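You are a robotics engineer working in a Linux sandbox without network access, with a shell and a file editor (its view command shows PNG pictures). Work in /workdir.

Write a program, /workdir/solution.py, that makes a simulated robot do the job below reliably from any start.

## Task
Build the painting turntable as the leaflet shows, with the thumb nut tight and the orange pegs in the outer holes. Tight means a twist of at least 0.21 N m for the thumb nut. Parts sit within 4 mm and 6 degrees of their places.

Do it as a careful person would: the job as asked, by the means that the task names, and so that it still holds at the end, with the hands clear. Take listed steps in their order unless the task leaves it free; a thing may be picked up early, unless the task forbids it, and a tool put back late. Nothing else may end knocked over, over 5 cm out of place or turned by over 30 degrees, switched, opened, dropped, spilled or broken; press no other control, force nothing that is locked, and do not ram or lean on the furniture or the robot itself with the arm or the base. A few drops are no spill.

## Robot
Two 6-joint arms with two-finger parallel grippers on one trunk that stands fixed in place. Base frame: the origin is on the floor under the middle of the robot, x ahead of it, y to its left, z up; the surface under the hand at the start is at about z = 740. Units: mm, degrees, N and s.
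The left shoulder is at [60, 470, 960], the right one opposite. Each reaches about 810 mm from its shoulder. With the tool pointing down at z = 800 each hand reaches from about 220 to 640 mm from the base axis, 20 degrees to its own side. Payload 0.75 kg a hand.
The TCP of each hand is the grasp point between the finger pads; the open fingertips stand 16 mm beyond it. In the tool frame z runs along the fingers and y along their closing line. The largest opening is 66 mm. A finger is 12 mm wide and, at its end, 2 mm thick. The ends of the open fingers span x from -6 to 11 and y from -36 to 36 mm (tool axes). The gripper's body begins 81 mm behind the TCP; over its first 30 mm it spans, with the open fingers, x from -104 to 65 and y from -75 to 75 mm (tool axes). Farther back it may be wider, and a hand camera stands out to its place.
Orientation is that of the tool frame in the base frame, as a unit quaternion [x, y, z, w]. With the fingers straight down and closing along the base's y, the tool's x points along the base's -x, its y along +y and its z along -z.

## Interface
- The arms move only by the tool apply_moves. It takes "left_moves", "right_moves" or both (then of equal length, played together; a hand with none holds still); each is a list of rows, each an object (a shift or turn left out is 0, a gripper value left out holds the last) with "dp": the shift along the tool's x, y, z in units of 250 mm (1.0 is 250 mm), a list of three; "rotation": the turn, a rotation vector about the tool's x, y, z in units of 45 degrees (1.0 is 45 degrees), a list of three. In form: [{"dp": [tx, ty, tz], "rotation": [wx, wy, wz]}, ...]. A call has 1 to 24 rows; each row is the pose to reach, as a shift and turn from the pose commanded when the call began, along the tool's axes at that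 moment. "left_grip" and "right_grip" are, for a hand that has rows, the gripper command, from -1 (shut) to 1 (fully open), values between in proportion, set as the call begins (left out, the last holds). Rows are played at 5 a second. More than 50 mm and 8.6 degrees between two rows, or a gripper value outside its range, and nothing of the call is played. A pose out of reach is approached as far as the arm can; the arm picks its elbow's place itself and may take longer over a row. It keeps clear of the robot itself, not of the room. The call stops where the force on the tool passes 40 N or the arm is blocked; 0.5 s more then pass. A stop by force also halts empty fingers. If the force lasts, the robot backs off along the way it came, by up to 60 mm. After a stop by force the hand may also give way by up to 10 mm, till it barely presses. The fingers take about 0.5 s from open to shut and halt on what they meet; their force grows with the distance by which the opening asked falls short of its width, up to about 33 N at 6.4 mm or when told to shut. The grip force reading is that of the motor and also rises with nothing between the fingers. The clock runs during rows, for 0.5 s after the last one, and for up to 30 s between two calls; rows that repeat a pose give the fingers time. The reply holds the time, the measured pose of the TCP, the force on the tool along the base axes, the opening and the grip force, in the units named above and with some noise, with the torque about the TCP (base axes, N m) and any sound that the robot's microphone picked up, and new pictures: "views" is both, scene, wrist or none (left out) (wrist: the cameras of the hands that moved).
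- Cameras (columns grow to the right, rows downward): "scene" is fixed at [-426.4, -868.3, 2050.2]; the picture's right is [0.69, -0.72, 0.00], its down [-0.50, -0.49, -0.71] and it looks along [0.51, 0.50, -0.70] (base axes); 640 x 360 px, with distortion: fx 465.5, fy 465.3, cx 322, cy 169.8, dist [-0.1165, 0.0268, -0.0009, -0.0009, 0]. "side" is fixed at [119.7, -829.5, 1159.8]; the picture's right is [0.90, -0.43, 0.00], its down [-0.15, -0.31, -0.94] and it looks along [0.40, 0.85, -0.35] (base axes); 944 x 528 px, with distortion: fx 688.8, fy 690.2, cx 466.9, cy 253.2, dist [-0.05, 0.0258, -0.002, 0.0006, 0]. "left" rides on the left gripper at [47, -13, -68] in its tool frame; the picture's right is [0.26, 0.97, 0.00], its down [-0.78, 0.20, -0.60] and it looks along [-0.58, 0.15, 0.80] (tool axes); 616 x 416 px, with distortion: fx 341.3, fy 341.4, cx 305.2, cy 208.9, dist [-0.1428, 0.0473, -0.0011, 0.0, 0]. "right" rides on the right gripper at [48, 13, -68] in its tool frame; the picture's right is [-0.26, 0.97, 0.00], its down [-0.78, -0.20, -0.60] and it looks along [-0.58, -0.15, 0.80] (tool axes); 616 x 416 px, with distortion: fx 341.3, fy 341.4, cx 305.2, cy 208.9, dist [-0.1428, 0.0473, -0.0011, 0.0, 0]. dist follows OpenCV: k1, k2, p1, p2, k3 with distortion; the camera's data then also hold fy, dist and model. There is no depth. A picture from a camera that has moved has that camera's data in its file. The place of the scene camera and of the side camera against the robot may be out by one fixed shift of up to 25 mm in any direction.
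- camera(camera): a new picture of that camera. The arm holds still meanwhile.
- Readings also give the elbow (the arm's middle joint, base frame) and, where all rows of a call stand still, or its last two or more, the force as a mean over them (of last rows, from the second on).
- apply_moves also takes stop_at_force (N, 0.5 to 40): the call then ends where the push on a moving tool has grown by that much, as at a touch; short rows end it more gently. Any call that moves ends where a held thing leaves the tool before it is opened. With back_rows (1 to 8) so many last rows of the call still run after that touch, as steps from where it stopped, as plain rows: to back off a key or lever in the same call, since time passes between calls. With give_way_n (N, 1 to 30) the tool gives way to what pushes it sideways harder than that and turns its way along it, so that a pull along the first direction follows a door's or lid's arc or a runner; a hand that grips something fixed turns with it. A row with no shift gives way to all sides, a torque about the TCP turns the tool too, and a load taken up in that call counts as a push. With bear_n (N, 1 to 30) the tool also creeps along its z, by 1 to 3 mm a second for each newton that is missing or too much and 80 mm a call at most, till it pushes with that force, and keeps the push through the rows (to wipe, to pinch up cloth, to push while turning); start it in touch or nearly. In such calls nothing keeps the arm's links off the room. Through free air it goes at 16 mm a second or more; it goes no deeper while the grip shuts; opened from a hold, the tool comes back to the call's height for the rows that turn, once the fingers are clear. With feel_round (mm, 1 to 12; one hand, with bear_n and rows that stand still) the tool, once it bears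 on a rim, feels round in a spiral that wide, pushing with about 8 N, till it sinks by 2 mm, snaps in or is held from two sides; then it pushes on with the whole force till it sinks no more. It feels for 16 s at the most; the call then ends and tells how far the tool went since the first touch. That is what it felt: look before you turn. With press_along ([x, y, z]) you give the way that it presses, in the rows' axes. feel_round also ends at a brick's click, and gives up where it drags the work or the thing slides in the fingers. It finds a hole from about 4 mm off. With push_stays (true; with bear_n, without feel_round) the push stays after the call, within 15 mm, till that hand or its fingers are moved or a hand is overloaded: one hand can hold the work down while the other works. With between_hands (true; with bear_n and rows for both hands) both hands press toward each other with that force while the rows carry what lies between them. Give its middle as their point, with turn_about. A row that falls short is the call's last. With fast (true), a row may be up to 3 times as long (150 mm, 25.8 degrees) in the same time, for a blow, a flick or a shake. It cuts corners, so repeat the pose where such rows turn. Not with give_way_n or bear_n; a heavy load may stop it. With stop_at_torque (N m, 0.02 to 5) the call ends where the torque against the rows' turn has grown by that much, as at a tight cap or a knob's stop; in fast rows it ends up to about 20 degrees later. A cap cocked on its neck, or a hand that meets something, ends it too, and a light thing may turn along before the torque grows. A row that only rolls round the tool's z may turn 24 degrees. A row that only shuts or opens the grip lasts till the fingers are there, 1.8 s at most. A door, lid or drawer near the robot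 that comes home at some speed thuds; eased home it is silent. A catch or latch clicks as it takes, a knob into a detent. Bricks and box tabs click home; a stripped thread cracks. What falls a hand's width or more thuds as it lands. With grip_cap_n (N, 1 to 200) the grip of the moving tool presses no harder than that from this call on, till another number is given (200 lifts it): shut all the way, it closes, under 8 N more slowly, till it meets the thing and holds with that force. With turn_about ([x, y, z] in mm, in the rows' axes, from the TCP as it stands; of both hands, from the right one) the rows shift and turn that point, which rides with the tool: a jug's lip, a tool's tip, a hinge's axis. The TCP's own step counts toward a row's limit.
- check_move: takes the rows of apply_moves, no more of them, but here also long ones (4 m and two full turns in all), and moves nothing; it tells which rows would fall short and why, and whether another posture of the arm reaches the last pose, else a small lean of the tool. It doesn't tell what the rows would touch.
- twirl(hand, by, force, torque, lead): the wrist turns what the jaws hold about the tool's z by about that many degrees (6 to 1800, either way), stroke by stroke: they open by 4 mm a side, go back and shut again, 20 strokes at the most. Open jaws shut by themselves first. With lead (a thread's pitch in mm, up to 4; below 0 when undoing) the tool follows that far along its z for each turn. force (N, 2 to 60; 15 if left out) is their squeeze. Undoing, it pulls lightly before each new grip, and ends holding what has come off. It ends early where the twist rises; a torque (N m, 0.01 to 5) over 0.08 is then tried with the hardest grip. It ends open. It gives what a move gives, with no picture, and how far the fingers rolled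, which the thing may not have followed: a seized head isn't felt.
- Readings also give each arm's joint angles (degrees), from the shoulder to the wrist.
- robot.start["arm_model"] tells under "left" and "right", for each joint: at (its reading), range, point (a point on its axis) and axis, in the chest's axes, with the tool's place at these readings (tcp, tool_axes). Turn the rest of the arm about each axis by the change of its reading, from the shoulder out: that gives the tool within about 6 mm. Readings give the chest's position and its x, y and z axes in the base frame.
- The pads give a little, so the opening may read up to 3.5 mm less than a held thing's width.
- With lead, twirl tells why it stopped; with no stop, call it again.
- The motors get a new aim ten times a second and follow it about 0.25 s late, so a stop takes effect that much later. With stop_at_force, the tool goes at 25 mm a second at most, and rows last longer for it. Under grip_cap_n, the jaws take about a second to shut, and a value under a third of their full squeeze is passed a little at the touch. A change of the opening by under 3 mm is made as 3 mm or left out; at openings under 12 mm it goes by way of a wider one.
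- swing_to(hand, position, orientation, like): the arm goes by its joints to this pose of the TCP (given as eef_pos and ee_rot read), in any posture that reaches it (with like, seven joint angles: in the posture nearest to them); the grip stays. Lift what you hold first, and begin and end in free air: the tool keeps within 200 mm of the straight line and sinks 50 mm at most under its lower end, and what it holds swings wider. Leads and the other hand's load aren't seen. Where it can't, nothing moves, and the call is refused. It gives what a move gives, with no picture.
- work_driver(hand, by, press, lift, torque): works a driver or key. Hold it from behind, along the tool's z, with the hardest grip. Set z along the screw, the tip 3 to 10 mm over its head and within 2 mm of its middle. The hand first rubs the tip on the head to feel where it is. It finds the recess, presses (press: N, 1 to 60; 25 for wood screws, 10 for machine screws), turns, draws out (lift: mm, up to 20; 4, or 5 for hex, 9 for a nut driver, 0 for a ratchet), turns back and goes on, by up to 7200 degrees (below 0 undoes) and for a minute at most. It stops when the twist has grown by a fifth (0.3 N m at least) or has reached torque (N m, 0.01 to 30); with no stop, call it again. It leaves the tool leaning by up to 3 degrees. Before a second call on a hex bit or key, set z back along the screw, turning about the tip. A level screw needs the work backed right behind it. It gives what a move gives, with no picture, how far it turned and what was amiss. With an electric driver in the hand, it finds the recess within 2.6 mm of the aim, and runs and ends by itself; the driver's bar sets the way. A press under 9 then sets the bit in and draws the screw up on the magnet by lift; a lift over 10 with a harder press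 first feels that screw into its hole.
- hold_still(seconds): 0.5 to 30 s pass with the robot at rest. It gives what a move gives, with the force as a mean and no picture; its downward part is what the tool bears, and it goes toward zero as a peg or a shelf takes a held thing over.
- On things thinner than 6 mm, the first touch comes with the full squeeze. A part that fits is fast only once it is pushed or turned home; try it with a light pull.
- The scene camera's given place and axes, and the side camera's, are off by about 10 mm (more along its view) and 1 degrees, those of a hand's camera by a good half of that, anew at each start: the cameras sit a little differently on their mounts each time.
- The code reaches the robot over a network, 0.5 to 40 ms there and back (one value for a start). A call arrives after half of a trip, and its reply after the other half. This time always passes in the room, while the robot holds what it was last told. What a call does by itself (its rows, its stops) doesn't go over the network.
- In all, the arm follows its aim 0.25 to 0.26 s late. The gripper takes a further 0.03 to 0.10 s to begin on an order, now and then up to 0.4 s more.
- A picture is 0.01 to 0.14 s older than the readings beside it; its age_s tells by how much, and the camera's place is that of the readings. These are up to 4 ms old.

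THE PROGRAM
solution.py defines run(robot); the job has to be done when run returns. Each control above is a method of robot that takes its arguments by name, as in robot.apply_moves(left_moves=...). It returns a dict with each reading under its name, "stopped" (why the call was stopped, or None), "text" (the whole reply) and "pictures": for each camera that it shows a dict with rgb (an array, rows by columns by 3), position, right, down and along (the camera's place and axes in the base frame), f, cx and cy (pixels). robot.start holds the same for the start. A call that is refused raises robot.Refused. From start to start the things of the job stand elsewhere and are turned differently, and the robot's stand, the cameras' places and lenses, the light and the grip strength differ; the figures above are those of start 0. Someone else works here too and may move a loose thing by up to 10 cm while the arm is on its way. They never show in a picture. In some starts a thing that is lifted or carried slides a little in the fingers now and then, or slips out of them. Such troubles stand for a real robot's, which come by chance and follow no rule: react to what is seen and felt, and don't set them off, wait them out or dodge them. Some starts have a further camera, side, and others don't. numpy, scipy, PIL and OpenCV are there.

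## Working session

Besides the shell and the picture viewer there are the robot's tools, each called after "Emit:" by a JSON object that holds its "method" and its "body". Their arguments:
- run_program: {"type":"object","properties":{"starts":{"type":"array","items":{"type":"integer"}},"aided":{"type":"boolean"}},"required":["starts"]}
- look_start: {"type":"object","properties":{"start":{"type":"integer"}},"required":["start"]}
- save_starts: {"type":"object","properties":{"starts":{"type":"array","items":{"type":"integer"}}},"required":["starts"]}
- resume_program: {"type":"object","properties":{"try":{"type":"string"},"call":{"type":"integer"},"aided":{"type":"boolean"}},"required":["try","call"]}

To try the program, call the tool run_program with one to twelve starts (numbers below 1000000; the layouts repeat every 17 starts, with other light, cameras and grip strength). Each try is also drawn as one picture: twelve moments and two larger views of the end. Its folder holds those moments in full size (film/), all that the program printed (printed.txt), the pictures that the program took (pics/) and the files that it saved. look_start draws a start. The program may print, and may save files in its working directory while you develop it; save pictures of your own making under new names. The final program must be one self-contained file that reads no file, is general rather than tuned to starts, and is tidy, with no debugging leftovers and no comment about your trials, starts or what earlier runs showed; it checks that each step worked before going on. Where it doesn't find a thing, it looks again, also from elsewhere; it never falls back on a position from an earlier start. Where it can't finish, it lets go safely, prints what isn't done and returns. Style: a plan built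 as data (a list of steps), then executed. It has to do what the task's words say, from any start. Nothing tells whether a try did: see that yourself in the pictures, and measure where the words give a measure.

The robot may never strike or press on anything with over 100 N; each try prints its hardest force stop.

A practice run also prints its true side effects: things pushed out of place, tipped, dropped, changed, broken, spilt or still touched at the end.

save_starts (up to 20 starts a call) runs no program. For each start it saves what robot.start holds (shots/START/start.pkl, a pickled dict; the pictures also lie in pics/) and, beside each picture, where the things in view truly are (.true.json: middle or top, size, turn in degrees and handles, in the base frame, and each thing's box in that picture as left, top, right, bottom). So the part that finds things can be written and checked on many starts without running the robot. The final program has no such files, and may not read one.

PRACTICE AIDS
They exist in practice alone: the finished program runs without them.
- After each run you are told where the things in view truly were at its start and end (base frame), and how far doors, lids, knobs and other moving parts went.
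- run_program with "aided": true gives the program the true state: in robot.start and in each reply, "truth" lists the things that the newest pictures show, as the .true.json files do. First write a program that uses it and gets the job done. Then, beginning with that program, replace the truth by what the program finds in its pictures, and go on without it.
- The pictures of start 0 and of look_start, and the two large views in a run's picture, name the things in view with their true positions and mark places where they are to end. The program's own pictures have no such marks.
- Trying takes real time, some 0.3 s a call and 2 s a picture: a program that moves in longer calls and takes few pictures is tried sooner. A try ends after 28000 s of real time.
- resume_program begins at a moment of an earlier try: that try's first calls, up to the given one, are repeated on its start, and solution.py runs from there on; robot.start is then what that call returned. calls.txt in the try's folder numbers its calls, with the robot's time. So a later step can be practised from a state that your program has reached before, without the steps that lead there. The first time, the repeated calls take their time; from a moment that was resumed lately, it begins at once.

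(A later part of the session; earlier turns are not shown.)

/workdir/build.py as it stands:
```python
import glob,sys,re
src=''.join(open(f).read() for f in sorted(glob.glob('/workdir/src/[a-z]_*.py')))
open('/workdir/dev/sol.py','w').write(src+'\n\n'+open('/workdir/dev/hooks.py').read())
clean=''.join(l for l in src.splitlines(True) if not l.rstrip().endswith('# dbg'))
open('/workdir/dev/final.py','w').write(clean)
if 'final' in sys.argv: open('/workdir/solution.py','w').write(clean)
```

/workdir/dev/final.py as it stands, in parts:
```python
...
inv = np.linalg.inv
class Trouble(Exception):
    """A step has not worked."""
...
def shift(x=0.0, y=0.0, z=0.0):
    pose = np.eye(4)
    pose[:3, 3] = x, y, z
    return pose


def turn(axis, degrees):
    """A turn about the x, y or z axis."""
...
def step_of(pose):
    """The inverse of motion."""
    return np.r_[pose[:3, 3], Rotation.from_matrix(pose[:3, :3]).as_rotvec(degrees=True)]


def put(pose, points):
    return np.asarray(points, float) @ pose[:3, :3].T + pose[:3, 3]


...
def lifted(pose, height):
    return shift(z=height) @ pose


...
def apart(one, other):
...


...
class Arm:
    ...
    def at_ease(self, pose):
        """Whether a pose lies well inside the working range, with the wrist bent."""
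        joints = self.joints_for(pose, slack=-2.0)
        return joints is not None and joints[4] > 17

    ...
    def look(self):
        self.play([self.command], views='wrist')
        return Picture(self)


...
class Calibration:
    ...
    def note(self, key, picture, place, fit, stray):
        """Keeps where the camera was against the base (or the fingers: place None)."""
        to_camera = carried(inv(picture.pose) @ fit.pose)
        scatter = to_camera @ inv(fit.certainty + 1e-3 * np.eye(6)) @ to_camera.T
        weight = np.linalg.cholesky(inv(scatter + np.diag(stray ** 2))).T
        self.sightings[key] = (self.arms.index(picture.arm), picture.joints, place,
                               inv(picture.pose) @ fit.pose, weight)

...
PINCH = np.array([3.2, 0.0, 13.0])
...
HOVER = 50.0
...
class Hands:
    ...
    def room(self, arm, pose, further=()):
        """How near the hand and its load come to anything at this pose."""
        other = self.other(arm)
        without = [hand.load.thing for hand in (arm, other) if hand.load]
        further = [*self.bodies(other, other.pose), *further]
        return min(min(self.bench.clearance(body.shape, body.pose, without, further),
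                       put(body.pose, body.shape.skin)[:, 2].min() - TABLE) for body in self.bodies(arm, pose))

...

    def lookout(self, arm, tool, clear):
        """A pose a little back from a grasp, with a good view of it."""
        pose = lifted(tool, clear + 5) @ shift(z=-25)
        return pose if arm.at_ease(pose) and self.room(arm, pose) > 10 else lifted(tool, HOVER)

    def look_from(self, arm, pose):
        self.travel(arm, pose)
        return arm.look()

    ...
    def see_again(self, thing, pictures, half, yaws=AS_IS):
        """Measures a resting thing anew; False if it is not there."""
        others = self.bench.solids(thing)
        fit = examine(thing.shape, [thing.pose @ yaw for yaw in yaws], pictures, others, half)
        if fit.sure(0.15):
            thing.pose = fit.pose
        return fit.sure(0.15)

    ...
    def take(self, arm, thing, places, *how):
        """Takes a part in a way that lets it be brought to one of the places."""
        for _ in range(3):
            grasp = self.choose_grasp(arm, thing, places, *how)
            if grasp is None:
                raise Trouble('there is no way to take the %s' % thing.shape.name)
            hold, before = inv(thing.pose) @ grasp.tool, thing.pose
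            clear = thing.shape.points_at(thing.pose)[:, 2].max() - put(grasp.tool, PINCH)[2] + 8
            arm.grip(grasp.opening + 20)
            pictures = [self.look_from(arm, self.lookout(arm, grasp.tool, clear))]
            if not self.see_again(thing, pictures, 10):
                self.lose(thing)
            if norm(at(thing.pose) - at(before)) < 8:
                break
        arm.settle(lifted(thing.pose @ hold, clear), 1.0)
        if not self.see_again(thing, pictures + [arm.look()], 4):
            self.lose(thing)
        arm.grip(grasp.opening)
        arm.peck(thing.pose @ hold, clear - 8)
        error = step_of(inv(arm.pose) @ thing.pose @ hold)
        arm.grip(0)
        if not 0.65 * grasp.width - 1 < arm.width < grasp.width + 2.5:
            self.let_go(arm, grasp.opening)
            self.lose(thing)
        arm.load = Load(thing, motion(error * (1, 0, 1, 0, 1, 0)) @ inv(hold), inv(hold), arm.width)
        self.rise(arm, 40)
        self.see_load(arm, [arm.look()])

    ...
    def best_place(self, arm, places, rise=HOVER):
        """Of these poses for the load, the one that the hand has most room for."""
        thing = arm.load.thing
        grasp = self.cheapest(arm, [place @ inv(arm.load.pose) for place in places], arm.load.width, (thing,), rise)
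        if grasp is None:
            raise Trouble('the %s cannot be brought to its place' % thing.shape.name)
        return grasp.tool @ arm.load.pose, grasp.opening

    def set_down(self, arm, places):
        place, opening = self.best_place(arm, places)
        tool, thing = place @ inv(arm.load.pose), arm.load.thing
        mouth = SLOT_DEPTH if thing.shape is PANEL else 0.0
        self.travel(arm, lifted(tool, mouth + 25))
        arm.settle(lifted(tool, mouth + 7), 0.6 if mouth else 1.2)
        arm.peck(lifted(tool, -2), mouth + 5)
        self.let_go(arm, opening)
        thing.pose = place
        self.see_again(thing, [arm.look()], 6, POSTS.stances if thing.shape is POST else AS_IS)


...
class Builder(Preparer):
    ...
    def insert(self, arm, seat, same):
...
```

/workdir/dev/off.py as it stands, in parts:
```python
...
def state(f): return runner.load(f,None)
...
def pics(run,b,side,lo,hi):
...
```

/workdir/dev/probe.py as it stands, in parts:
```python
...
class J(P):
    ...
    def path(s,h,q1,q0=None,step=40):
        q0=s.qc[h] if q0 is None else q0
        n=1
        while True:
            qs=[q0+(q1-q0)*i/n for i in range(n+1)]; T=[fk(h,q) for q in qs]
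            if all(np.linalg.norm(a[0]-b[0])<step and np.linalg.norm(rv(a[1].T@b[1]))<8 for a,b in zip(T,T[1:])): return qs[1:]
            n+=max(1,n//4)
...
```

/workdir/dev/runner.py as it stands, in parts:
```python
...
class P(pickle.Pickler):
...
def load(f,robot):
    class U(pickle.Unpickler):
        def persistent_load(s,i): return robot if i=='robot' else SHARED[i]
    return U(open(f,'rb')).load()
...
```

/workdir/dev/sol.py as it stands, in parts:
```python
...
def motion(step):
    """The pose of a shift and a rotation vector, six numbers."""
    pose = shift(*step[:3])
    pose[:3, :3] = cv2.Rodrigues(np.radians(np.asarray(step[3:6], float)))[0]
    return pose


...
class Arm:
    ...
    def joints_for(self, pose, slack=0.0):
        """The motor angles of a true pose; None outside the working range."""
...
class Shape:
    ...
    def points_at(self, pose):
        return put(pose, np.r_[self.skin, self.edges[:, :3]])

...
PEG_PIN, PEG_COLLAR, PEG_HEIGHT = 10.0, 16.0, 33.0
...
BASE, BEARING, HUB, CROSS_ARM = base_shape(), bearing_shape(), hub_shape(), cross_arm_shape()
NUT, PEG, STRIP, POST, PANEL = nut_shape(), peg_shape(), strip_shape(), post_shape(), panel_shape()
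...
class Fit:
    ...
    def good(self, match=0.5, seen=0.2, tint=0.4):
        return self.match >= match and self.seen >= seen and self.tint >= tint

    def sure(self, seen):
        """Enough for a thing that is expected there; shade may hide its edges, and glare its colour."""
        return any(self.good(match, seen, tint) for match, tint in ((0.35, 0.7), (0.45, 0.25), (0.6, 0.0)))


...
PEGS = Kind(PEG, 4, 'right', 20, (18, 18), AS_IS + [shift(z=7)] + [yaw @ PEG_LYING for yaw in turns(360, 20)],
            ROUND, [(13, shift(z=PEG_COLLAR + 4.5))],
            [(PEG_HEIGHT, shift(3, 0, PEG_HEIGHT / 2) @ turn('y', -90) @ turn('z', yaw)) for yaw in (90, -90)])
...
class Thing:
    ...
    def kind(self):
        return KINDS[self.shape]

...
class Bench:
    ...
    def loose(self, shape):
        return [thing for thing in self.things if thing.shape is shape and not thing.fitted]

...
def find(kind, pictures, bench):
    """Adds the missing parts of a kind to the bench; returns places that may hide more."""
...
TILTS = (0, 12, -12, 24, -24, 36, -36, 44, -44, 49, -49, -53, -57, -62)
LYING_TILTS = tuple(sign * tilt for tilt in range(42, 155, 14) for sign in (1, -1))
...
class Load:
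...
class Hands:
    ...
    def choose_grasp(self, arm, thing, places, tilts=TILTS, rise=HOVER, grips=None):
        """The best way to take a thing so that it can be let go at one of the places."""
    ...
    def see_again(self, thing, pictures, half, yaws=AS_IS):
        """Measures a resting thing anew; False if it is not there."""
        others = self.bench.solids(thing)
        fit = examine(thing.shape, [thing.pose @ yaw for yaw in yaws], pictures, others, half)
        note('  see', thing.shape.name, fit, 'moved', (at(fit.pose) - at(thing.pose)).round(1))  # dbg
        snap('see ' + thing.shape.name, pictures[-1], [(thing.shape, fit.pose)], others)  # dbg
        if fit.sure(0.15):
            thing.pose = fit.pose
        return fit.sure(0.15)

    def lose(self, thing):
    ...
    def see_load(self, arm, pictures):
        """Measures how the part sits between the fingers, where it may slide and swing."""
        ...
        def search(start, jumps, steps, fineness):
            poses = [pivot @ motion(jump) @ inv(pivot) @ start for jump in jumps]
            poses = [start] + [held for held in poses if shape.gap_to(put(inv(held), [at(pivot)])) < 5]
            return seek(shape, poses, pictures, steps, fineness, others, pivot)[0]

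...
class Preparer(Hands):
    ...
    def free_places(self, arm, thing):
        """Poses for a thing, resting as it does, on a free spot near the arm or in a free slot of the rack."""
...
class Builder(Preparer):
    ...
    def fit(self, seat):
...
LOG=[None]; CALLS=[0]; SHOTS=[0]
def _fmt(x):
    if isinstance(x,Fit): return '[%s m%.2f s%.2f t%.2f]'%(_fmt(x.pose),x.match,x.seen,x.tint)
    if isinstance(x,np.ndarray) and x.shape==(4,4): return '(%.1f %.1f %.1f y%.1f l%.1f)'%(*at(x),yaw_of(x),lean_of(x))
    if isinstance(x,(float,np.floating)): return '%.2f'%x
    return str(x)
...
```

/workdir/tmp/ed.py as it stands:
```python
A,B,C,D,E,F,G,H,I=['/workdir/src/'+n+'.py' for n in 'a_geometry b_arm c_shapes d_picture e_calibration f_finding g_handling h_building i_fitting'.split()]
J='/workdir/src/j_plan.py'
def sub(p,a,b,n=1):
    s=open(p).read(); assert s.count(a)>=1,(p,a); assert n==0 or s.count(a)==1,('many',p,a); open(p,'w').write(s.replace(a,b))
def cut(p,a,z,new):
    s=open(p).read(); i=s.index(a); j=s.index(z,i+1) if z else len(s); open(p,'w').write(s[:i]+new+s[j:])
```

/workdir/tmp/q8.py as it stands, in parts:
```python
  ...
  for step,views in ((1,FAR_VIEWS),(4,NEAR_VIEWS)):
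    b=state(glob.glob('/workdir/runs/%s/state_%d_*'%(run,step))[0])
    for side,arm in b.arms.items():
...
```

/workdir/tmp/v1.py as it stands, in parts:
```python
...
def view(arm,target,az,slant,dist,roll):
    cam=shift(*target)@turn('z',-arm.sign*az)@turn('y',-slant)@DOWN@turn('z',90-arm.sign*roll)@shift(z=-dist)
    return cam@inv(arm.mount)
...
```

```bash
cd /workdir && cat runs/07[56]_start*/log.txt | grep -A1 -E "^ *[0-9]+   grasp" >/dev/null; python3 - <<'E'
import glob,re,collections
rows=[]
for f in sorted(glob.glob('/workdir/runs/07[56]_start*/log.txt')):
    L=[l for l in open(f) if re.match(r' *\d+   (grasp|see) ',l)]
    for i,l in enumerate(L):
        if '  grasp' in l and i+2<len(L) and '  see' in L[i+1]:
            lean=float(re.findall(r' l([\d.]+)\)',l)[1]); name=re.match(r' *\d+   grasp (.*?) \(',l).group(1)
            a=re.search(r'm([\d.]+) s([\d.]+) t([\d.]+)',L[i+1]); b=re.search(r'm([\d.]+) s([\d.]+) t([\d.]+)',L[i+2]) if '  see' in L[i+2] else None
            rows.append((float(a.group(2)),float(a.group(1)),name,180-lean,b and b.groups(),f.split('/')[3],l.split()[0]))
rows.sort(key=lambda r:r[0]); print(len(rows))
for r in rows[:28]: print(r)
E
```

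```text
464
(0.0, 0.0, 'peg', 49.0, None, '076_start164', '770')
(0.3, 0.77, 'hub', 53.0, ('0.65', '0.91', '0.20'), '076_start163', '231')
(0.36, 0.92, 'peg', 49.0, ('0.63', '1.00', '0.75'), '076_start164', '796')
(0.39, 0.96, 'post', 62.0, ('0.70', '0.60', '0.98'), '076_start168', '1030')
(0.41, 0.94, 'post', 62.0, ('0.70', '0.57', '1.00'), '075_start151', '992')
(0.45, 0.88, 'peg', 53.0, ('0.63', '1.00', '0.71'), '076_start160', '892')
(0.54, 0.57, 'post', 57.0, ('0.54', '0.59', '0.50'), '075_start153', '1014')
(0.54, 0.95, 'post', 36.0, ('0.94', '0.62', '1.00'), '075_start157', '968')
(0.55, 0.99, 'panel', 36.0, ('0.99', '0.63', '0.75'), '076_start160', '1150')
(0.58, 0.9, 'panel', 24.0, ('0.91', '0.61', '0.77'), '075_start152', '1182')
(0.58, 0.92, 'post', 46.0, ('0.83', '0.63', '1.00'), '076_start165', '991')
(0.58, 0.93, 'post', 57.0, ('0.88', '0.62', '1.00'), '076_start167', '1069')
(0.58, 0.89, 'panel', 12.0, ('0.89', '0.61', '0.74'), '076_start170', '1108')
(0.59, 0.97, 'post', 36.0, ('0.97', '0.66', '1.00'), '075_start148', '995')
(0.59, 0.99, 'panel', 0.0, ('0.98', '0.62', '0.82'), '075_start148', '1379')
(0.59, 0.91, 'post', 36.0, ('0.88', '0.60', '0.00'), '075_start157', '1097')
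(0.59, 0.98, 'post', 36.0, ('0.96', '0.65', '1.00'), '076_start162', '859')
(0.59, 0.91, 'post', 57.0, ('0.90', '0.62', '0.21'), '076_start170', '986')
(0.6, 0.96, 'panel', 24.0, ('0.95', '0.59', '0.79'), '075_start148', '1221')
(0.6, 0.91, 'panel', 0.0, ('0.92', '0.61', '0.75'), '075_start148', '1326')
(0.6, 0.93, 'post', 57.0, ('0.81', '0.64', '1.00'), '075_start150', '1029')
(0.6, 0.89, 'panel', 0.0, ('0.92', '0.64', '0.81'), '075_start152', '1288')
(0.6, 0.96, 'post', 36.0, ('0.94', '0.63', '0.88'), '076_start163', '930')
(0.6, 0.97, 'panel', 24.0, ('0.95', '0.65', '0.82'), '076_start165', '1085')
(0.6, 0.97, 'post', 46.0, ('0.95', '0.61', '1.00'), '076_start169', '1119')
(0.6, 0.4, 'post', 57.0, None, '076_start170', '963')
(0.61, 0.92, 'panel', 0.0, ('0.93', '0.63', '0.77'), '075_start152', '1339')
(0.61, 0.87, 'post', 62.0, ('0.93', '0.64', '0.98'), '075_start156', '975')
```

```bash
cd /workdir && python3 - <<'E'
import sys; sys.path.insert(0,'tmp')
from ed import *
cut(G,'    def lookout(self','    def look_from','''    def lookout(self, arm, tool, clear, point):
        """A pose a little back from a grasp, tipped as far as is needed to have a point in view."""
        for tip, back in itertools.product((0, -15, 15, -30, 30), (25, 60)):
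            pose = lifted(tool, clear + 5) @ turn('y', tip) @ shift(z=-back)
            _, down, along = put(inv(pose @ arm.mount), point)
            if abs(down) < 0.6 * along and arm.at_ease(pose) and self.room(arm, pose) > 10:
                note('  lookout', tip, back, down / along)  # dbg
                return pose
        note('  lookout none')  # dbg
        return lifted(tool, HOVER)

''')
sub(G,'self.lookout(arm, grasp.tool, clear))]','self.lookout(arm, grasp.tool, clear, thing.middle))]')
sub(G,'''    def set_down(self, arm, places):
        place, opening = self.best_place(arm, places)
''','''    def least_leaning(self, arm, places):
        """The best of the places, with the load swung about the line of the grip only as far as the hand needs."""
        pinch, skin = inv(arm.load.pose) @ shift(*PINCH), arm.load.thing.shape.skin
        for lean in (0, 5, 10, 20, 35):
            swung = [(place, place @ pinch @ turn('y', angle) @ inv(pinch)) for place in places for angle in {lean, -lean}]
            resting = [lifted(pose, put(place, skin)[:, 2].min() - put(pose, skin)[:, 2].min()) for place, pose in swung]
            note('  set down, lean', lean, 'hold', step_of(inv(shift(*PINCH)) @ arm.load.pose @ inv(arm.load.meant) @ shift(*PINCH)).round(1))  # dbg
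            with suppress(Trouble):
                return self.best_place(arm, resting)
        raise Trouble('the %s cannot be set down' % arm.load.thing.shape.name)

    def set_down(self, arm, places):
        place, opening = self.least_leaning(arm, places)
''')
E
python3 build.py; printf "import sys; sys.path.insert(0,'/workdir/dev')\nfrom runner import run\n" > solution.py; cat dev/cfg.json; awk 'length>120' dev/final.py | wc -l;  awk 'length>120' dev/final.py
```

```text
{"tries":5}
2
            swung = [(place, place @ pinch @ turn('y', angle) @ inv(pinch)) for place in places for angle in {lean, -lean}]
            resting = [lifted(pose, put(place, skin)[:, 2].min() - put(pose, skin)[:, 2].min()) for place, pose in swung]
```

```bash
cd /workdir && sed -n 96,100p src/a_geometry.py; python3 - <<'E'
import sys; sys.path.insert(0,'tmp')
from ed import *
cut(G,'    def least_leaning(self','    def set_down','''    def least_leaning(self, arm, places):
        """The best of the places, with the load swung in the line of the grip only as far as the hand needs."""
        pinch, skin = inv(arm.load.pose) @ shift(*PINCH), arm.load.thing.shape.skin

        def swung(place, angle):
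            pose = place @ pinch @ turn('y', angle) @ inv(pinch)
            return lifted(pose, put(place, skin)[:, 2].min() - put(pose, skin)[:, 2].min())

        for lean in (0, 5, 10, 20, 35):
            note('  set down, lean', lean, 'hold', step_of(inv(shift(*PINCH)) @ arm.load.pose @ inv(arm.load.meant) @ shift(*PINCH)).round(1))  # dbg
            with suppress(Trouble):
                return self.best_place(arm, [swung(place, angle) for place in places for angle in {lean, -lean}])
        raise Trouble('the %s cannot be set down' % arm.load.thing.shape.name)

''')
sub(G,'''        thing.pose = place
        self.see_again(thing, [arm.look()], 6''','''        thing.pose = min(places, key=lambda resting: apart(resting, place))
        self.see_again(thing, [arm.look()], 6''')
E
python3 build.py; awk 'length>120' dev/final.py; python3 -c "
import sys; sys.path.insert(0,'dev'); import final"
```

```text
def apart(one, other):
    """How far two level poses differ; a degree of turn counts as 1.5 mm."""
    return max(norm(at(one) - at(other)), 1.5 * abs(wrap(yaw_of(one) - yaw_of(other))))
```

Emit:
{"method": "run_program", "body": {"starts": [179,180,173]}}

```text
start 179: the program ran to its end; ended at 2307 s after 1252 calls; force stops 0; side effects: none; picture: runs/078_start179/film.png
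truly, at the start (base frame, mm): ball bearing middle [311.0, -164.0, 744.0], turned 114.0 degrees; turntable hub middle [333.0, -82.0, 764.0], turned -73.0 degrees; cross arm middle [614.0, -211.0, 746.0], turned 34.0 degrees; cross arm middle [543.0, -306.0, 746.0], turned 4.0 degrees; canvas peg middle [381.0, -346.0, 756.0], turned -3.0 degrees; grooved post middle [422.0, 382.0, 788.0], turned -67.0 degrees; splash panel middle [468.0, 285.0, 788.0], turned 2.0 degrees; canvas peg middle [529.0, -364.0, 749.0], turned 6.0 degrees; grooved post middle [617.0, 316.0, 788.0], turned -111.0 degrees; splash panel middle [469.0, 249.0, 788.0], turned 2.0 degrees; canvas peg middle [637.0, -383.0, 749.0], turned 165.0 degrees; grooved post middle [700.0, 269.0, 788.0], turned -57.0 degrees; splash panel middle [471.0, 213.0, 788.0], turned 2.0 degrees; canvas peg middle [736.0, -231.0, 756.0], turned -67.0 degrees; grooved post middle [672.0, 425.0, 788.0], turned -93.0 degrees; splash panel middle [472.0, 177.0, 788.0], turned 2.0 degrees
truly, at the end (base frame, mm): ball bearing middle [325.0, 38.0, 772.0], turned -97.0 degrees; turntable hub middle [325.0, 37.0, 801.0], turned 174.0 degrees; cross arm middle [325.0, 37.0, 809.0], turned 86.0 degrees; cross arm middle [325.0, 37.0, 809.0], turned -5.0 degrees; canvas peg middle [330.0, 109.0, 820.0], turned -117.0 degrees; grooved post middle [416.0, -71.0, 800.0], turned -95.0 degrees; splash panel middle [317.0, -62.0, 808.0], turned 175.0 degrees; canvas peg middle [320.0, -35.0, 820.0], turned -30.0 degrees; grooved post middle [217.0, -53.0, 800.0], turned 85.0 degrees; splash panel middle [425.0, 28.0, 808.0], turned -95.0 degrees; canvas peg middle [254.0, 43.0, 820.0], turned -112.0 degrees; grooved post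 middle [235.0, 146.0, 800.0], turned 175.0 degrees; splash panel middle [226.0, 46.0, 808.0], turned -95.0 degrees; canvas peg middle [397.0, 31.0, 820.0], turned -13.0 degrees; grooved post middle [434.0, 128.0, 800.0], turned 175.0 degrees; splash panel middle [335.0, 137.0, 808.0], turned -5.0 degrees
done wall 1903 cpu 351 calls 1252

start 180: the program ran to its end; ended at 2450 s after 1324 calls; force stops 0; side effects: none; picture: runs/078_start180/film.png
truly, at the start (base frame, mm): 
truly, at the end (base frame, mm): ball bearing middle [330.0, 45.0, 772.0], turned 15.0 degrees; turntable hub middle [330.0, 45.0, 801.0], turned 87.0 degrees; cross arm middle [330.0, 44.0, 809.0], turned 88.0 degrees; cross arm middle [330.0, 45.0, 809.0], turned -3.0 degrees; canvas peg middle [332.0, 117.0, 820.0], turned -177.0 degrees; grooved post middle [425.0, -60.0, 800.0], turned 87.0 degrees; splash panel middle [327.0, -55.0, 808.0], turned -2.0 degrees; canvas peg middle [328.0, -28.0, 820.0], turned -66.0 degrees; grooved post middle [226.0, -50.0, 800.0], turned -93.0 degrees; splash panel middle [431.0, 40.0, 808.0], turned -93.0 degrees; canvas peg middle [258.0, 49.0, 820.0], turned -45.0 degrees; grooved post middle [435.0, 140.0, 800.0], turned -93.0 degrees; splash panel middle [231.0, 49.0, 808.0], turned -93.0 degrees; canvas peg middle [402.0, 40.0, 820.0], turned -163.0 degrees; grooved post middle [235.0, 150.0, 800.0], turned -2.0 degrees; splash panel middle [336.0, 145.0, 808.0], turned 177.0 degrees
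Trouble in the step "fit the hub": the hub was not where it had been
done wall 2165 cpu 450 calls 1324

start 173: the program ran to its end; ended at 2416 s after 1316 calls; force stops 0; side effects: none; picture: runs/078_start173/film.png
truly, at the start (base frame, mm): ball bearing middle [384.0, -469.0, 744.0], turned 37.0 degrees; turntable hub middle [537.0, -248.0, 764.0], turned -6.0 degrees; cross arm middle [554.0, -316.0, 746.0], turned -2.0 degrees; cross arm middle [610.0, -369.0, 746.0], turned -2.0 degrees; canvas peg middle [425.0, -310.0, 756.0], turned 44.0 degrees; grooved post middle [368.0, 333.0, 788.0], turned -104.0 degrees; splash panel middle [507.0, 270.0, 788.0], turned 15.0 degrees; canvas peg middle [548.0, -425.0, 763.0], turned -90.0 degrees; grooved post middle [584.0, 369.0, 788.0], turned -82.0 degrees; splash panel middle [517.0, 235.0, 788.0], turned 15.0 degrees; canvas peg middle [593.0, -426.0, 763.0], turned -90.0 degrees; grooved post middle [721.0, 258.0, 788.0], turned -94.0 degrees; splash panel middle [526.0, 201.0, 788.0], turned 15.0 degrees; canvas peg middle [558.0, -186.0, 756.0], turned 151.0 degrees; grooved post middle [785.0, 309.0, 788.0], turned -77.0 degrees; splash panel middle [536.0, 166.0, 788.0], turned 15.0 degrees
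truly, at the end (base frame, mm): ball bearing middle [323.0, 14.0, 772.0], turned 16.0 degrees; turntable hub middle [323.0, 14.0, 801.0], turned 5.0 degrees; cross arm middle [323.0, 13.0, 809.0], turned 96.0 degrees; cross arm middle [323.0, 13.0, 809.0], turned 5.0 degrees; canvas peg middle [315.0, 84.0, 820.0], turned -107.0 degrees; grooved post middle [431.0, -78.0, 800.0], turned -85.0 degrees; splash panel middle [332.0, -87.0, 808.0], turned 4.0 degrees; canvas peg middle [332.0, -59.0, 820.0], turned -51.0 degrees; grooved post middle [231.0, -94.0, 800.0], turned -175.0 degrees; splash panel middle [423.0, 21.0, 808.0], turned -85.0 degrees; canvas peg middle [252.0, 7.0, 820.0], turned -50.0 degrees; grooved post middle [415.0, 121.0, 800.0], turned -85.0 degrees; splash panel middle [224.0, 4.0, 808.0], turned -85.0 degrees; canvas peg middle [395.0, 19.0, 820.0], turned 171.0 degrees; splash panel middle [316.0, 113.0, 808.0], turned -175.0 degrees; thumb nut middle [323.0, 14.0, 823.0], turned -23.0 degrees
Trouble in the step "fit post 4": the post was not where it had been
done wall 2006 cpu 385 calls 1316
```

```bash
cd /workdir; for s in 179 180 173; do echo "--- $s"; grep -h "lookout" runs/078_start$s/log.txt | awk '{print $3,$4}' | sort | uniq -c | tr '\n' ';'; echo; grep -h -E "set down|lookout (-?[1-9]|none|0 60)|TROUBLE" runs/078_start$s/log.txt | cut -c1-150; done; echo; grep -n -E "grasp hub|see hub|find hub|lookout" runs/078_start180/log.txt | sed -n 1,22p | cut -c1-170; echo; grep -E "grasp post|see post|find post|lookout|shut|TROUBLE|step|!!" runs/078_start173/log.txt | awk '/fit post 4/{p=1} /fit panel 1/{p=0} p' | cut -c1-170
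```

```text
--- 179
     17 0 25;      1 15 25;      1 none ;
  82   set down, lean 0 hold [ 0.8 -0.1 -0.4 -0.1  0.2 -0.3]
 363   set down, lean 0 hold [-0.4 -0.2 -0.  -0.  -0.   0. ]
 861   lookout 15 25 -0.54
 992   lookout none
--- 180
     17 0 25;      3 15 25;
 206   lookout 15 25 -0.44
 212 TROUBLE fit the hub the hub was not where it had been Traceback (most recent call last):
 237   lookout 15 25 -0.44
 249   set down, lean 0 hold [-1.7  0.  -0.9 -0.  -0.  -0. ]
 385   set down, lean 0 hold [ 1.9 -0.  -1.2  0.   0.2  0. ]
 928   lookout 15 25 -0.52
--- 173
     18 0 25;      2 none ;
 350   set down, lean 0 hold [ 0.2  0.1  0.8  0.   0.1 -0. ]
1010   lookout none
1012 TROUBLE fit post 4 the post was not where it had been Traceback (most recent call last):
1032   lookout none
1044   set down, lean 0 hold [-0.5  0.3 -0.5  0.4 -1.2 -0.4]

93:  68   find hub [(779.0 -294.7 740.0 y47.0 l0.0) m0.80 s1.00 t0.96]
278: 169   lookout 0 25 -0.23
320: 205   grasp hub (779.0 -294.7 740.0 y47.0 l0.0) tool (770.9 -297.1 792.1 y-163.0 l127.0) cost 15.26 opening 30
321: 206   lookout 15 25 -0.44
324: 208   see hub [(780.2 -294.3 739.8 y47.8 l0.0) m0.63 s0.87 t0.06] moved [ 1.1  0.4 -0.2]
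328: 212   see hub [(780.6 -294.2 740.2 y46.0 l0.0) m0.59 s0.95 t0.07] moved [0.4 0.1 0.5]
362: 233   find hub [(779.1 -294.4 740.0 y45.9 l0.0) m0.78 s1.00 t0.96]
366: 236   grasp hub (779.1 -294.4 740.0 y45.9 l0.0) tool (771.0 -296.7 792.1 y-164.1 l127.0) cost 15.24 opening 30
367: 237   lookout 15 25 -0.44
370: 239   see hub [(779.9 -294.3 740.0 y43.4 l0.0) m0.65 s0.97 t0.05] moved [ 0.8  0.1 -0. ]
373: 242   see hub [(780.5 -294.4 740.3 y45.5 l0.0) m0.63 s0.98 t0.04] moved [ 0.6 -0.1  0.3]
390: 259   see hub [(345.4 -198.6 739.2 y-177.4 l0.0) m0.70 s0.42 t1.00] moved [ 0.4  1.4 -0.8]
391: 259   grasp hub (345.4 -198.6 739.2 y-177.4 l0.0) tool (345.7 -198.9 766.3 y137.6 l168.0) cost 5.05 opening 66
392: 260   lookout 0 25 -0.37
395: 263   see hub [(347.8 -200.7 738.2 y-177.7 l0.0) m0.77 s0.99 t0.96] moved [ 2.4 -2.1 -1. ]
399: 267   see hub [(347.7 -200.7 738.3 y-178.3 l0.0) m0.72 s1.00 t0.89] moved [-0.1 -0.   0.2]
437: 297   lookout 0 25 -0.06
479: 332   lookout 0 25 -0.06
532: 373   lookout 0 25 -0.19
556: 396   lookout 0 25 -0.25
832: 737   lookout 0 25 -0.21
884: 780   lookout 0 25 -0.30

1005 === step 22 fit post 4 wall 1547 cpu 276
1009   grasp post (789.8 299.2 740.0 y11.7 l0.0) tool (781.5 304.7 835.7 y146.7 l118.0) cost 14.31 opening 50
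1010   lookout none
1012   see post [(791.2 297.9 740.3 y13.0 l0.0) m1.00 s0.11 t0.96] moved [ 1.4 -1.4  0.3]
1012 TROUBLE fit post 4 the post was not where it had been Traceback (most recent call last):
1028   find post [(789.3 298.6 740.0 y12.0 l0.0) m0.88 s1.00 t1.00]
1031   grasp post (789.3 298.6 740.0 y12.0 l0.0) tool (781.0 304.1 835.7 y147.0 l118.0) cost 14.26 opening 50
1032   lookout none
1034   see post [(791.2 297.9 740.3 y12.4 l0.0) m0.93 s0.46 t0.89] moved [ 1.9 -0.7  0.3]
1037   see post [(791.5 297.8 740.1 y11.8 l0.0) m0.87 s0.64 t0.92] moved [ 0.3 -0.2 -0.1]
1040   shut 27.10 32.70 error [-0.81 -0.34  0.04  0.04 -0.09 -0.12]
1054   see post [(321.1 251.1 740.1 y-59.2 l0.0) m0.96 s0.48 t1.00] moved [1.1 1.1 0.1]
1054   grasp post (321.1 251.1 740.1 y-59.2 l0.0) tool (322.7 248.3 826.9 y120.8 l180.0) cost 3.00 opening 42
1055   lookout 0 25 -0.35
1058   see post [(321.4 252.2 738.6 y-58.7 l0.0) m0.93 s1.00 t0.84] moved [ 0.3  1.1 -1.6]
1061   see post [(321.5 252.2 738.7 y-58.6 l0.0) m0.91 s1.00 t0.83] moved [0.1 0.  0.2]
1064   shut 19.30 33.20 error [-0.62 -0.27  0.18  0.09  0.13  0.25]
```

```bash
cd /workdir && grep -h -B3 -E "TROUBLE.*not where it had been" runs/07[3-8]_start*/log.txt | grep -E "  see " | cut -c1-120 | awk '{print}' | tail -n 32; cat > tmp/t1.py <<'E'
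import sys; sys.path.insert(0,'/workdir/dev')
from off import *
from sol import *
import glob
b=state(glob.glob('/workdir/runs/078_start173/state_22_*')[0]); arm=b.arms['left']
thing=b.bench.loose(POST)[0]
places=b.free_places(arm,thing)
g=b.choose_grasp(arm,thing,places,TILTS,HOVER,thing.kind.far_grips)
tool=g.tool; clear=thing.shape.points_at(thing.pose)[:,2].max()-put(tool,PINCH)[2]+8
arm.width=66
for tip in (0,-15,15,-30,30):
  for back in (25,60,100):
    pose=lifted(tool,clear+5)@turn('y',tip)@shift(z=-back)
    _,d,a=put(inv(pose@arm.mount),thing.middle)
    print(tip,back,round(d/a,2),arm.at_ease(pose),round(b.room(arm,pose),1), arm.joints_for(pose,slack=200).round(0))
E
python3 tmp/t1.py; sed -n 62,80p src/b_arm.py
```

```text
 330   see thumb nut [(691.1 -132.3 739.6 y47.9 l0.0) m0.40 s0.81 t0.22] moved [ 5.9  9.9 -0.4]
 210   see hub [(424.3 -203.8 740.0 y97.0 l0.0) m0.00 s1.00 t0.00] moved [ 7. -7.  0.]
 862   see peg [(751.9 -345.6 740.0 y11.1 l0.0) m0.00 s1.00 t0.00] moved [ -1. -12.   0.]
  95   see hub [(286.5 -105.3 740.0 y45.2 l0.0) m0.02 s1.00 t0.00] moved [-2.2 -5.8 -0. ]
 753   see peg [(659.4 -341.7 740.0 y12.4 l0.0) m0.00 s1.00 t0.00] moved [10. -1.  0.]
 270   see cross arm [(548.8 -258.4 741.1 y175.1 l0.0) m0.31 s0.90 t0.55] moved [ -7.2 -13.1   1.1]
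 773   see peg [(742.5 -274.1 740.0 y16.7 l0.0) m0.00 s0.00 t0.00] moved [-13. -13.   0.]
 171   see bearing [(635.9 -271.5 739.9 y19.2 l0.0) m0.07 s1.00 t0.00] moved [ 2.  -1.8 -0.1]
 235   see hub [(415.8 -405.4 740.1 y93.9 l0.0) m0.03 s0.99 t0.00] moved [-8.1  2.1  0.1]
1098   see post [(345.2 262.1 739.6 y-24.1 l0.0) m0.43 s1.00 t0.56] moved [ 0.2 12.1 -0.4]
 689   see peg [(523.0 -315.1 740.0 y17.9 l0.0) m0.06 s1.00 t0.00] moved [-7.   3.1 -0. ]
 899   see peg [(600.3 -170.9 740.0 y27.8 l0.0) m0.00 s1.00 t0.00] moved [-10.   8.   0.]
 966   see post [(754.1 351.5 739.5 y28.2 l0.0) m0.40 s0.60 t0.56] moved [-4.8 -3.2 -0.5]
1012   see post [(791.2 297.9 740.3 y13.0 l0.0) m1.00 s0.11 t0.96] moved [ 1.4 -1.4  0.3]
 212   see hub [(780.6 -294.2 740.2 y46.0 l0.0) m0.59 s0.95 t0.07] moved [0.4 0.1 0.5]
0 25 -0.76 True 24.1 [ -5.  56.  57. -73.  27.  85.]
0 60 -0.75 True 30.0 [ -3.  48.  69. -82.  28.  95.]
0 100 -0.75 True 30.0 [ -1.  41.  79. -88.  29. 103.]
-15 25 -0.89 True 20.6 [  -4.   58.   64. -121.   34.  132.]
-15 60 -0.85 True 30.0 [  -2.   52.   76. -125.   38.  138.]
-15 100 -0.82 True 30.0 [   1.   46.   87. -127.   43.  143.]
15 25 -0.63 True 25.5 [ -6.  61.  37. -30.  44.  41.]
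15 60 -0.65 True 30.0 [ -5.  52.  50. -34.  41.  46.]
15 100 -0.67 True 30.0 [ -4.  43.  61. -36.  40.  50.]
-30 25 -1.0 True 17.7 [  -3.   65.   62. -140.   49.  149.]
-30 60 -0.92 True 27.5 [  -1.   60.   74. -142.   56.  154.]
-30 100 -0.88 True 30.0 [   1.   56.   85. -142.   62.  157.]
    def pose_at(self, joints):
        return self.footing @ self.chain(joints + self.offsets)[-1]

    def joints_for(self, pose, slack=0.0):
        """The motor angles of a true pose; None outside the working range."""
        joints = self.solve(inv(self.footing) @ pose)
        if joints is None:
            return None
        joints = joints - self.offsets
        inside = np.all(joints >= JOINT_LOW - slack * SLACK) and np.all(joints <= JOINT_HIGH + slack * SLACK)
        return joints if inside else None

    def at_ease(self, pose):
        """Whether a pose lies well inside the working range, with the wrist bent."""
        joints = self.joints_for(pose, slack=-2.0)
        return joints is not None and joints[4] > 17

    @property
    def pose(self):Traceback (most recent call last):
  File "/workdir/tmp/t1.py", line 15, in <module>
    print(tip,back,round(d/a,2),arm.at_ease(pose),round(b.room(arm,pose),1), arm.joints_for(pose,slack=200).round(0))
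                                                                             ^^^^^^^^^^^^^^^^^^^^^^^^^^^^^^^^^^^^
AttributeError: 'NoneType' object has no attribute 'round'
```

```bash
cd /workdir && python3 - <<'E'
import sys; sys.path.insert(0,'tmp')
from ed import *
cut(G,'    def lookout(self','    def look_from','''    def lookout(self, arm, tool, clear, point):
        """A pose a little back from a grasp, lowered and tipped as far as is needed to have a point in view."""
        for tip, (height, back) in itertools.product((0, 15, -15), ((clear + 5, 25), (10, 70))):
            pose = lifted(tool, height) @ turn('y', tip) @ shift(z=-back)
            _, down, along = put(inv(pose @ arm.mount), point)
            if abs(down) < 0.6 * along and arm.at_ease(pose) and self.room(arm, pose) > 10:
                note('  lookout', tip, back, down / along)  # dbg
                return pose
        note('  lookout none')  # dbg
        return lifted(tool, HOVER)

''')
sub(G,'''        if fit.sure(0.15):
            thing.pose = fit.pose
        return fit.sure(0.15)
''','''        there = fit.sure(0.1) or fit.good(0.5, 0.5, 0.0)
        if there:
            thing.pose = fit.pose
        return there
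''')
E
python3 build.py; cat > tmp/t1.py <<'E'
import sys; sys.path.insert(0,'/workdir/dev')
from off import *
from sol import *
import glob,sol
sol.LOG[0]=sys.stdout
sol.snap=lambda *a,**k:None
for run,st,side,shape in (('078_start173',22,'left',POST),('078_start180',6,'right',HUB),('078_start179',21,'left',POST)):
    b=state(glob.glob('/workdir/runs/%s/state_%d_*'%(run,st))[0]); arm=b.arms[side]
    for thing in b.bench.loose(shape):
        places=b.free_places(arm,thing)
        for grips in (thing.kind.grips,thing.kind.far_grips):
            g=b.choose_grasp(arm,thing,places,TILTS,HOVER,grips)
            if g:
                tool=g.tool; clear=thing.shape.points_at(thing.pose)[:,2].max()-put(tool,PINCH)[2]+8
                arm.width=min(66,g.opening+20); note(run,thing.pose,tool); b.lookout(arm,tool,clear,thing.middle)
print('--- 179 peg')
b=state(glob.glob('/workdir/runs/078_start179/state_17_*')[0]); arm=b.arms['right']
b.bench.things=[t for t in b.bench.things if t not in b.bench.loose(PEG)]
ps=pics('077_start179',b,'right',906,918)
find(PEGS,ps,b.bench); peg=b.bench.loose(PEG)[0]; note('peg',peg.pose,peg.middle)
places=b.free_places(arm,peg)
print(b.choose_grasp(arm,peg,places,LYING_TILTS,HOVER,PEGS.grips))
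g=b.choose_grasp(arm,peg,places,TILTS,HOVER,PEGS.far_grips); note(g.tool,g.cost,g.opening)
ps=pics('077_start179',b,'right',925,929); b.see_again(peg,ps,10)
g=b.choose_grasp(arm,peg,places,TILTS,HOVER,PEGS.far_grips); note(g.tool,g.cost,g.opening, 'picture tool',ps[-1].tool)
hold=inv(peg.pose)@g.tool
arm.width=PEG_HEIGHT-1
arm.load=Load(peg,inv(hold),inv(hold),arm.width)
for p in pics('077_start179',b,'right',936,948):
    p.width=arm.width; p.place(); arm.joints=p.joints
    b.see_load(arm,[p])
    try: b.best_place(arm,places); print('old: ok')
    except Trouble as t: print('old:',t)
    try: pl,o=b.least_leaning(arm,places); note('new: ok',pl,pl@inv(arm.load.pose),o)
    except Trouble as t: print('new:',t)
E
python3 tmp/t1.py 2>&1 | cut -c1-220
```

```text
   0 078_start173 (789.8 299.2 740.0 y11.7 l0.0) (781.5 304.7 835.7 y146.7 l118.0)
   0   lookout 15 70 -0.59
   0 078_start180 (779.0 -294.7 740.0 y47.0 l0.0) (770.9 -297.1 792.1 y-163.0 l127.0)
   0   lookout 15 25 -0.44
   0 078_start179 (697.5 268.3 740.0 y33.3 l0.0) (693.8 273.9 828.1 y123.3 l136.0)
   0   lookout 15 25 -0.60
   0 078_start179 (697.5 268.3 740.0 y33.3 l0.0) (689.9 275.1 834.8 y-41.7 l144.0)
   0   lookout 0 25 -0.17
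   0 078_start179 (669.5 423.8 740.0 y-2.2 l0.0) (667.1 423.9 828.8 y177.8 l156.0)
   0   lookout 0 25 -0.59
   0 078_start179 (669.5 423.8 740.0 y-2.2 l0.0) (663.9 425.5 836.8 y-17.2 l168.0)
   0   lookout 0 25 -0.33
--- 179 peg
   0   find peg [(728.2 -209.0 751.3 y-79.0 l98.5) m0.81 s1.00 t0.68]
   0 peg (728.2 -209.0 751.3 y-79.0 l98.5) [ 725.09 -192.97  748.9 ]
None
   0 (715.3 -193.2 759.9 y-158.7 l128.5) 13.49 55
   0   see peg [(732.3 -207.0 750.8 y-79.0 l98.5) m0.63 s1.00 t0.64] moved [ 4.1  2.  -0.6]
   0 (719.4 -191.2 759.3 y-158.7 l128.5) 16.29 55 picture tool (721.0 -191.7 775.4 y-158.8 l128.6)
   0   load peg [(731.9 -204.4 787.9 y-76.3 l97.9) m0.55 s0.74 t0.63] change [ 0.51 -0.08 -0.29 -0.13  0.02  0.4 ] or 0.57 [  0.9  -0.   -0.3  -0.1 -13.5   0.5] width 32.00
   0   wide [(732.1 -204.5 787.9 y-2.0 l97.9) m0.60 s0.74 t0.64] [  1.   -0.1   0.4  -0.  -29.5   0.4] 
old: ok
   0   set down, lean 0 hold [ 0.5 -0.1 -0.3 -0.1  0.   0.4]
   0 new: ok (358.5 -261.5 751.3 y-135.0 l98.5) (364.8 -242.3 760.0 y146.0 l128.5) 54
   0   load peg [(730.9 -205.4 793.4 y-77.7 l97.5) m0.62 s0.72 t0.71] change [ 0.25  0.05 -0.3  -0.21  0.01  0.48] or 0.64 [  0.5  -0.    0.4  -0.1 -21.    0.4] width 32.00
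   0   wide [(730.9 -205.3 793.5 y-8.1 l97.9) m0.63 s0.73 t0.70] [  0.7   0.1  -0.1   0.1 -21.    0.1] 
old: ok
   0   set down, lean 0 hold [ 0.8 -0.  -0.6 -0.3  0.   0.9]
   0 new: ok (358.5 -261.5 751.3 y-135.0 l98.5) (365.1 -242.6 760.0 y146.7 l128.4) 54
   0   load peg [(730.1 -206.2 799.2 y-77.4 l96.9) m0.68 s0.70 t0.75] change [ 0.22  0.1  -0.34 -0.35 -0.02  0.57] or 0.72 [  0.5   0.1  -0.3  -0.2 -17.9   0.7] width 32.00
   0   wide [(731.3 -206.2 799.5 y4.6 l98.1) m0.64 s0.73 t0.78] [  0.3  -0.1   0.8   0.8 -50.   -0.3] 
old: ok
   0   set down, lean 0 hold [ 1.   0.1 -0.9 -0.7  0.   1.4]
   0 new: ok (358.5 -261.5 751.3 y-135.0 l98.5) (365.4 -242.8 760.0 y147.5 l128.3) 54
   0   load peg [(728.9 -206.8 804.2 y-78.3 l96.3) m0.87 s0.70 t0.73] change [ 0.38  0.18 -0.53 -0.47 -0.04  0.61] or 0.89 [  0.5   0.2  -0.5  -0.3 -11.9   0.7] width 32.00
old: ok
   0   set down, lean 0 hold [ 1.4  0.3 -1.5 -1.2 -0.   2.1]
   0 new: ok (358.5 -261.5 751.3 y-135.0 l98.5) (365.9 -243.3 760.0 y148.4 l128.3) 54
```

```bash
cd /workdir && cat > tmp/t2.py <<'E'
import sys; sys.path.insert(0,'/workdir/dev')
from off import *
from sol import *
import glob,sol
sol.snap=lambda *a,**k:None
b=state(glob.glob('/workdir/runs/078_start179/state_17_*')[0]); arm=b.arms['right']
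b.bench.things=[t for t in b.bench.things if t not in b.bench.loose(PEG)]
find(PEGS,pics('077_start179',b,'right',906,918),b.bench); peg=b.bench.loose(PEG)[0]
places=b.free_places(arm,peg)
g=b.choose_grasp(arm,peg,places,TILTS,HOVER,PEGS.far_grips)
hold=inv(peg.pose)@g.tool; arm.width=32; P=shift(*PINCH)
for step in ([0,0,0,0,0,0],[0,0,0,0,7,0],[0,0,0,0,-7,0],[0,0,0,0,-21,0],[0,0,0,0,22,0],[0,0,0,0,-50,0],[0,0,0,0,52,0],[-3,0,-3,0,0,0],[-6,0,-6,0,0,0],[3,0,-3,0,0,0],[6,0,-6,0,0,0],[0,0,0,6,0,0],[0,0,0,-6,0,0],[0,0,0,0,0,8],[0,0,0,0,0,-8],[0,0,0,10,0,10],[0,0,0,-10,0,-10],[0,0,0,10,0,-10],[0,0,0,-10,0,10]):
    arm.load=Load(peg,P@motion(np.array(step,float))@inv(P)@inv(hold),inv(hold),32)
    try: b.best_place(arm,places); o='ok'
    except Trouble as t: o='FAIL'
    try: pl,_=b.least_leaning(arm,places); n='ok '+sol._fmt(pl@inv(arm.load.pose))+' slope %.2f'%(pl@inv(arm.load.pose))[2,1]
    except Trouble as t: n='FAIL'
    print(step,o,n)
E
python3 tmp/t2.py 2>&1 | cut -c1-220
```

```text
[0, 0, 0, 0, 0, 0] ok ok (364.4 -242.0 759.8 y145.3 l128.5) slope -0.15
[0, 0, 0, 0, 7, 0] FAIL ok (366.4 -240.5 759.6 y131.1 l126.5) slope -0.15
[0, 0, 0, 0, -7, 0] ok ok (365.4 -242.9 760.7 y143.1 l135.4) slope -0.15
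[0, 0, 0, 0, -21, 0] ok ok (366.4 -245.7 762.0 y154.9 l148.9) slope -0.15
[0, 0, 0, 0, 22, 0] FAIL ok (366.4 -240.5 760.0 y131.1 l126.5) slope -0.15
[0, 0, 0, 0, -50, 0] ok ok (370.9 -247.7 762.2 y-164.9 l171.4) slope -0.15
[0, 0, 0, 0, 52, 0] FAIL FAIL
[-3, 0, -3, 0, 0, 0] ok ok (364.2 -242.8 755.7 y145.3 l128.5) slope -0.15
[-6, 0, -6, 0, 0, 0] ok ok (364.1 -243.5 751.5 y145.3 l128.5) slope -0.15
[3, 0, -3, 0, 0, 0] ok ok (367.4 -245.0 760.3 y145.3 l128.5) slope -0.15
[6, 0, -6, 0, 0, 0] ok ok (370.4 -247.9 760.7 y145.3 l128.5) slope -0.15
[0, 0, 0, 6, 0, 0] ok ok (365.5 -241.6 760.0 y130.3 l129.4) slope -0.08
[0, 0, 0, -6, 0, 0] ok ok (365.3 -241.1 759.6 y145.3 l127.1) slope -0.21
[0, 0, 0, 0, 0, 8] ok ok (364.6 -241.7 759.7 y157.0 l128.5) slope -0.25
[0, 0, 0, 0, 0, -8] ok ok (364.0 -242.3 759.9 y132.8 l128.5) slope -0.04
[0, 0, 0, 10, 0, 10] ok ok (365.3 -241.9 760.1 y145.1 l130.6) slope -0.17
[0, 0, 0, -10, 0, -10] ok ok (365.7 -241.0 759.6 y129.7 l126.8) slope -0.12
[0, 0, 0, 10, 0, -10] ok ok (375.8 -257.7 759.9 y-65.4 l128.8) slope 0.10
[0, 0, 0, -10, 0, 10] FAIL FAIL
```

```bash
cd /workdir && python3 - <<'E'
import sys; sys.path.insert(0,'tmp')
from ed import *
cut(G,'    def least_leaning(self','    def set_down','''    def least_leaning(self, arm, places):
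        """The best of the places, with the load swung in the line of the grip only as far as the hand needs.

        If there is none for the hold that was measured, the planned hold counts.
        """
        load = arm.load

        def swung(place, angle):
            pinch, skin = inv(load.pose) @ shift(*PINCH), load.thing.shape.skin
            pose = place @ pinch @ turn('y', angle) @ inv(pinch)
            return lifted(pose, put(place, skin)[:, 2].min() - put(pose, skin)[:, 2].min())

        for hold, lean in itertools.product((load.pose, load.meant), (0, 5, 10, 20, 35)):
            load.pose = hold
            note('  set down, lean', lean, 'hold', step_of(inv(shift(*PINCH)) @ arm.load.pose @ inv(arm.load.meant) @ shift(*PINCH)).round(1))  # dbg
            with suppress(Trouble):
                return self.best_place(arm, [swung(place, angle) for place in places for angle in {lean, -lean}])
        raise Trouble('the %s cannot be set down' % load.thing.shape.name)

''')
E
python3 build.py; python3 tmp/t2.py 2>&1 | cut -c1-220 | grep FAIL; awk 'length>120' dev/final.py; sed -n 1,215p src/b_arm.py | sed -n 150,212p
```

```text
[0, 0, 0, 0, 7, 0] FAIL ok (366.4 -240.5 759.6 y131.1 l126.5) slope -0.15
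[0, 0, 0, 0, 22, 0] FAIL ok (366.4 -240.5 760.0 y131.1 l126.5) slope -0.15
[0, 0, 0, 0, 52, 0] FAIL ok (364.4 -242.0 759.8 y145.3 l128.5) slope -0.15
[0, 0, 0, -10, 0, 10] FAIL ok (364.4 -242.0 759.8 y145.3 l128.5) slope -0.15

    def steer(self, pose, learn=0.0, force=(0, 0, 0), pace=6.0):
        """A short straight move, with a push on top."""
        command = self.aim(self.needed(pose), 0.05) + self.yielding(force)
        self.play(self.rows_to(self.command, command, pace), give_way_n=30)
        self.learn(learn)
        trace(self, pose, learn, force)  # dbg

    def peck(self, pose, clear=0.0, learn=0.0):
        """Comes straight down on a pose, after a run-up that is done clear mm above it.

        The joints stick and slip on small corrections, but trail alike after like moves.
        """
        heights = np.linspace(clear + 10, 0, int(np.ceil(clear / 5)) + 3)
        path = [self.needed(lifted(pose, height)) for height in heights]
        self.goal, self.heading = path[-1], np.where(path[-1] - path[-2] < -0.015, -1.0, 1.0)
        back = 0.4 * (path[0] - path[1]) - self.heading * RUN_UP
        rows = [joints + self.bias + self.heading * FRICTION
                for joints in [path[0] + back] * 2 + [path[0] + back / 2] + path]
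        self.play(self.rows_to(self.command, rows[0], 12.0) + rows[1:], give_way_n=30)
        self.learn(learn)
        trace(self, pose, learn, 0)  # dbg

    def dip(self, pose):
        """Steers to a pose as the beginning of a move straight down."""
        self.goal = self.needed(lifted(pose, 10))
        self.steer(pose)

    def sink(self, pose, heights):
        """Goes straight on through these heights above a pose, with no new aim."""
        path = np.array([self.needed(lifted(pose, height)) for height in heights])
        self.play(list(self.command + path[1:] - path[0]), give_way_n=30)
        self.goal = path[-1]
        trace(self, lifted(pose, heights[-1]), 0, 0)  # dbg

    def roll(self, angle):
        """Turns the wrist alone; returns the twist that it then meets, in N m."""
        self.play(self.rows_to(self.command, self.command + angle * np.eye(6)[5], 32.0), give_way_n=30)
        self.goal[5] = self.joints[5]
        return (self.reply[self.side + '_ft_torque'][2] + STIFFNESS[5] * (self.command - self.joints)[5]) / 2

    def relax(self):
        """Stops pushing."""
        self.goal, self.heading = self.joints.copy(), np.zeros(6)
        self.steer(self.pose, pace=8.0)

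    def miss(self, pose, point=TIP):
        return put(self.pose, point) - put(pose, point)

    def settle(self, pose, within=0.6, point=TIP):
        """Pecks until a point that rides with the tool comes down near enough its place."""
        for number, learn in enumerate([0.9, 0.6, 0.5] + [0.35] * 7):
            self.peck(pose, learn=learn)
            if number and norm(self.miss(pose, point) * (1, 1, 0.25), axis=-1).max() < within + max(0, number - 3) / 8:
                break

    def grip(self, width):
        self.play([self.command] * 3, **{self.side + '_grip': float(np.clip(2 * width / WIDEST - 1, -1, 1))})

    def look(self):
        self.play([self.command], views='wrist')
        return Picture(self)
```

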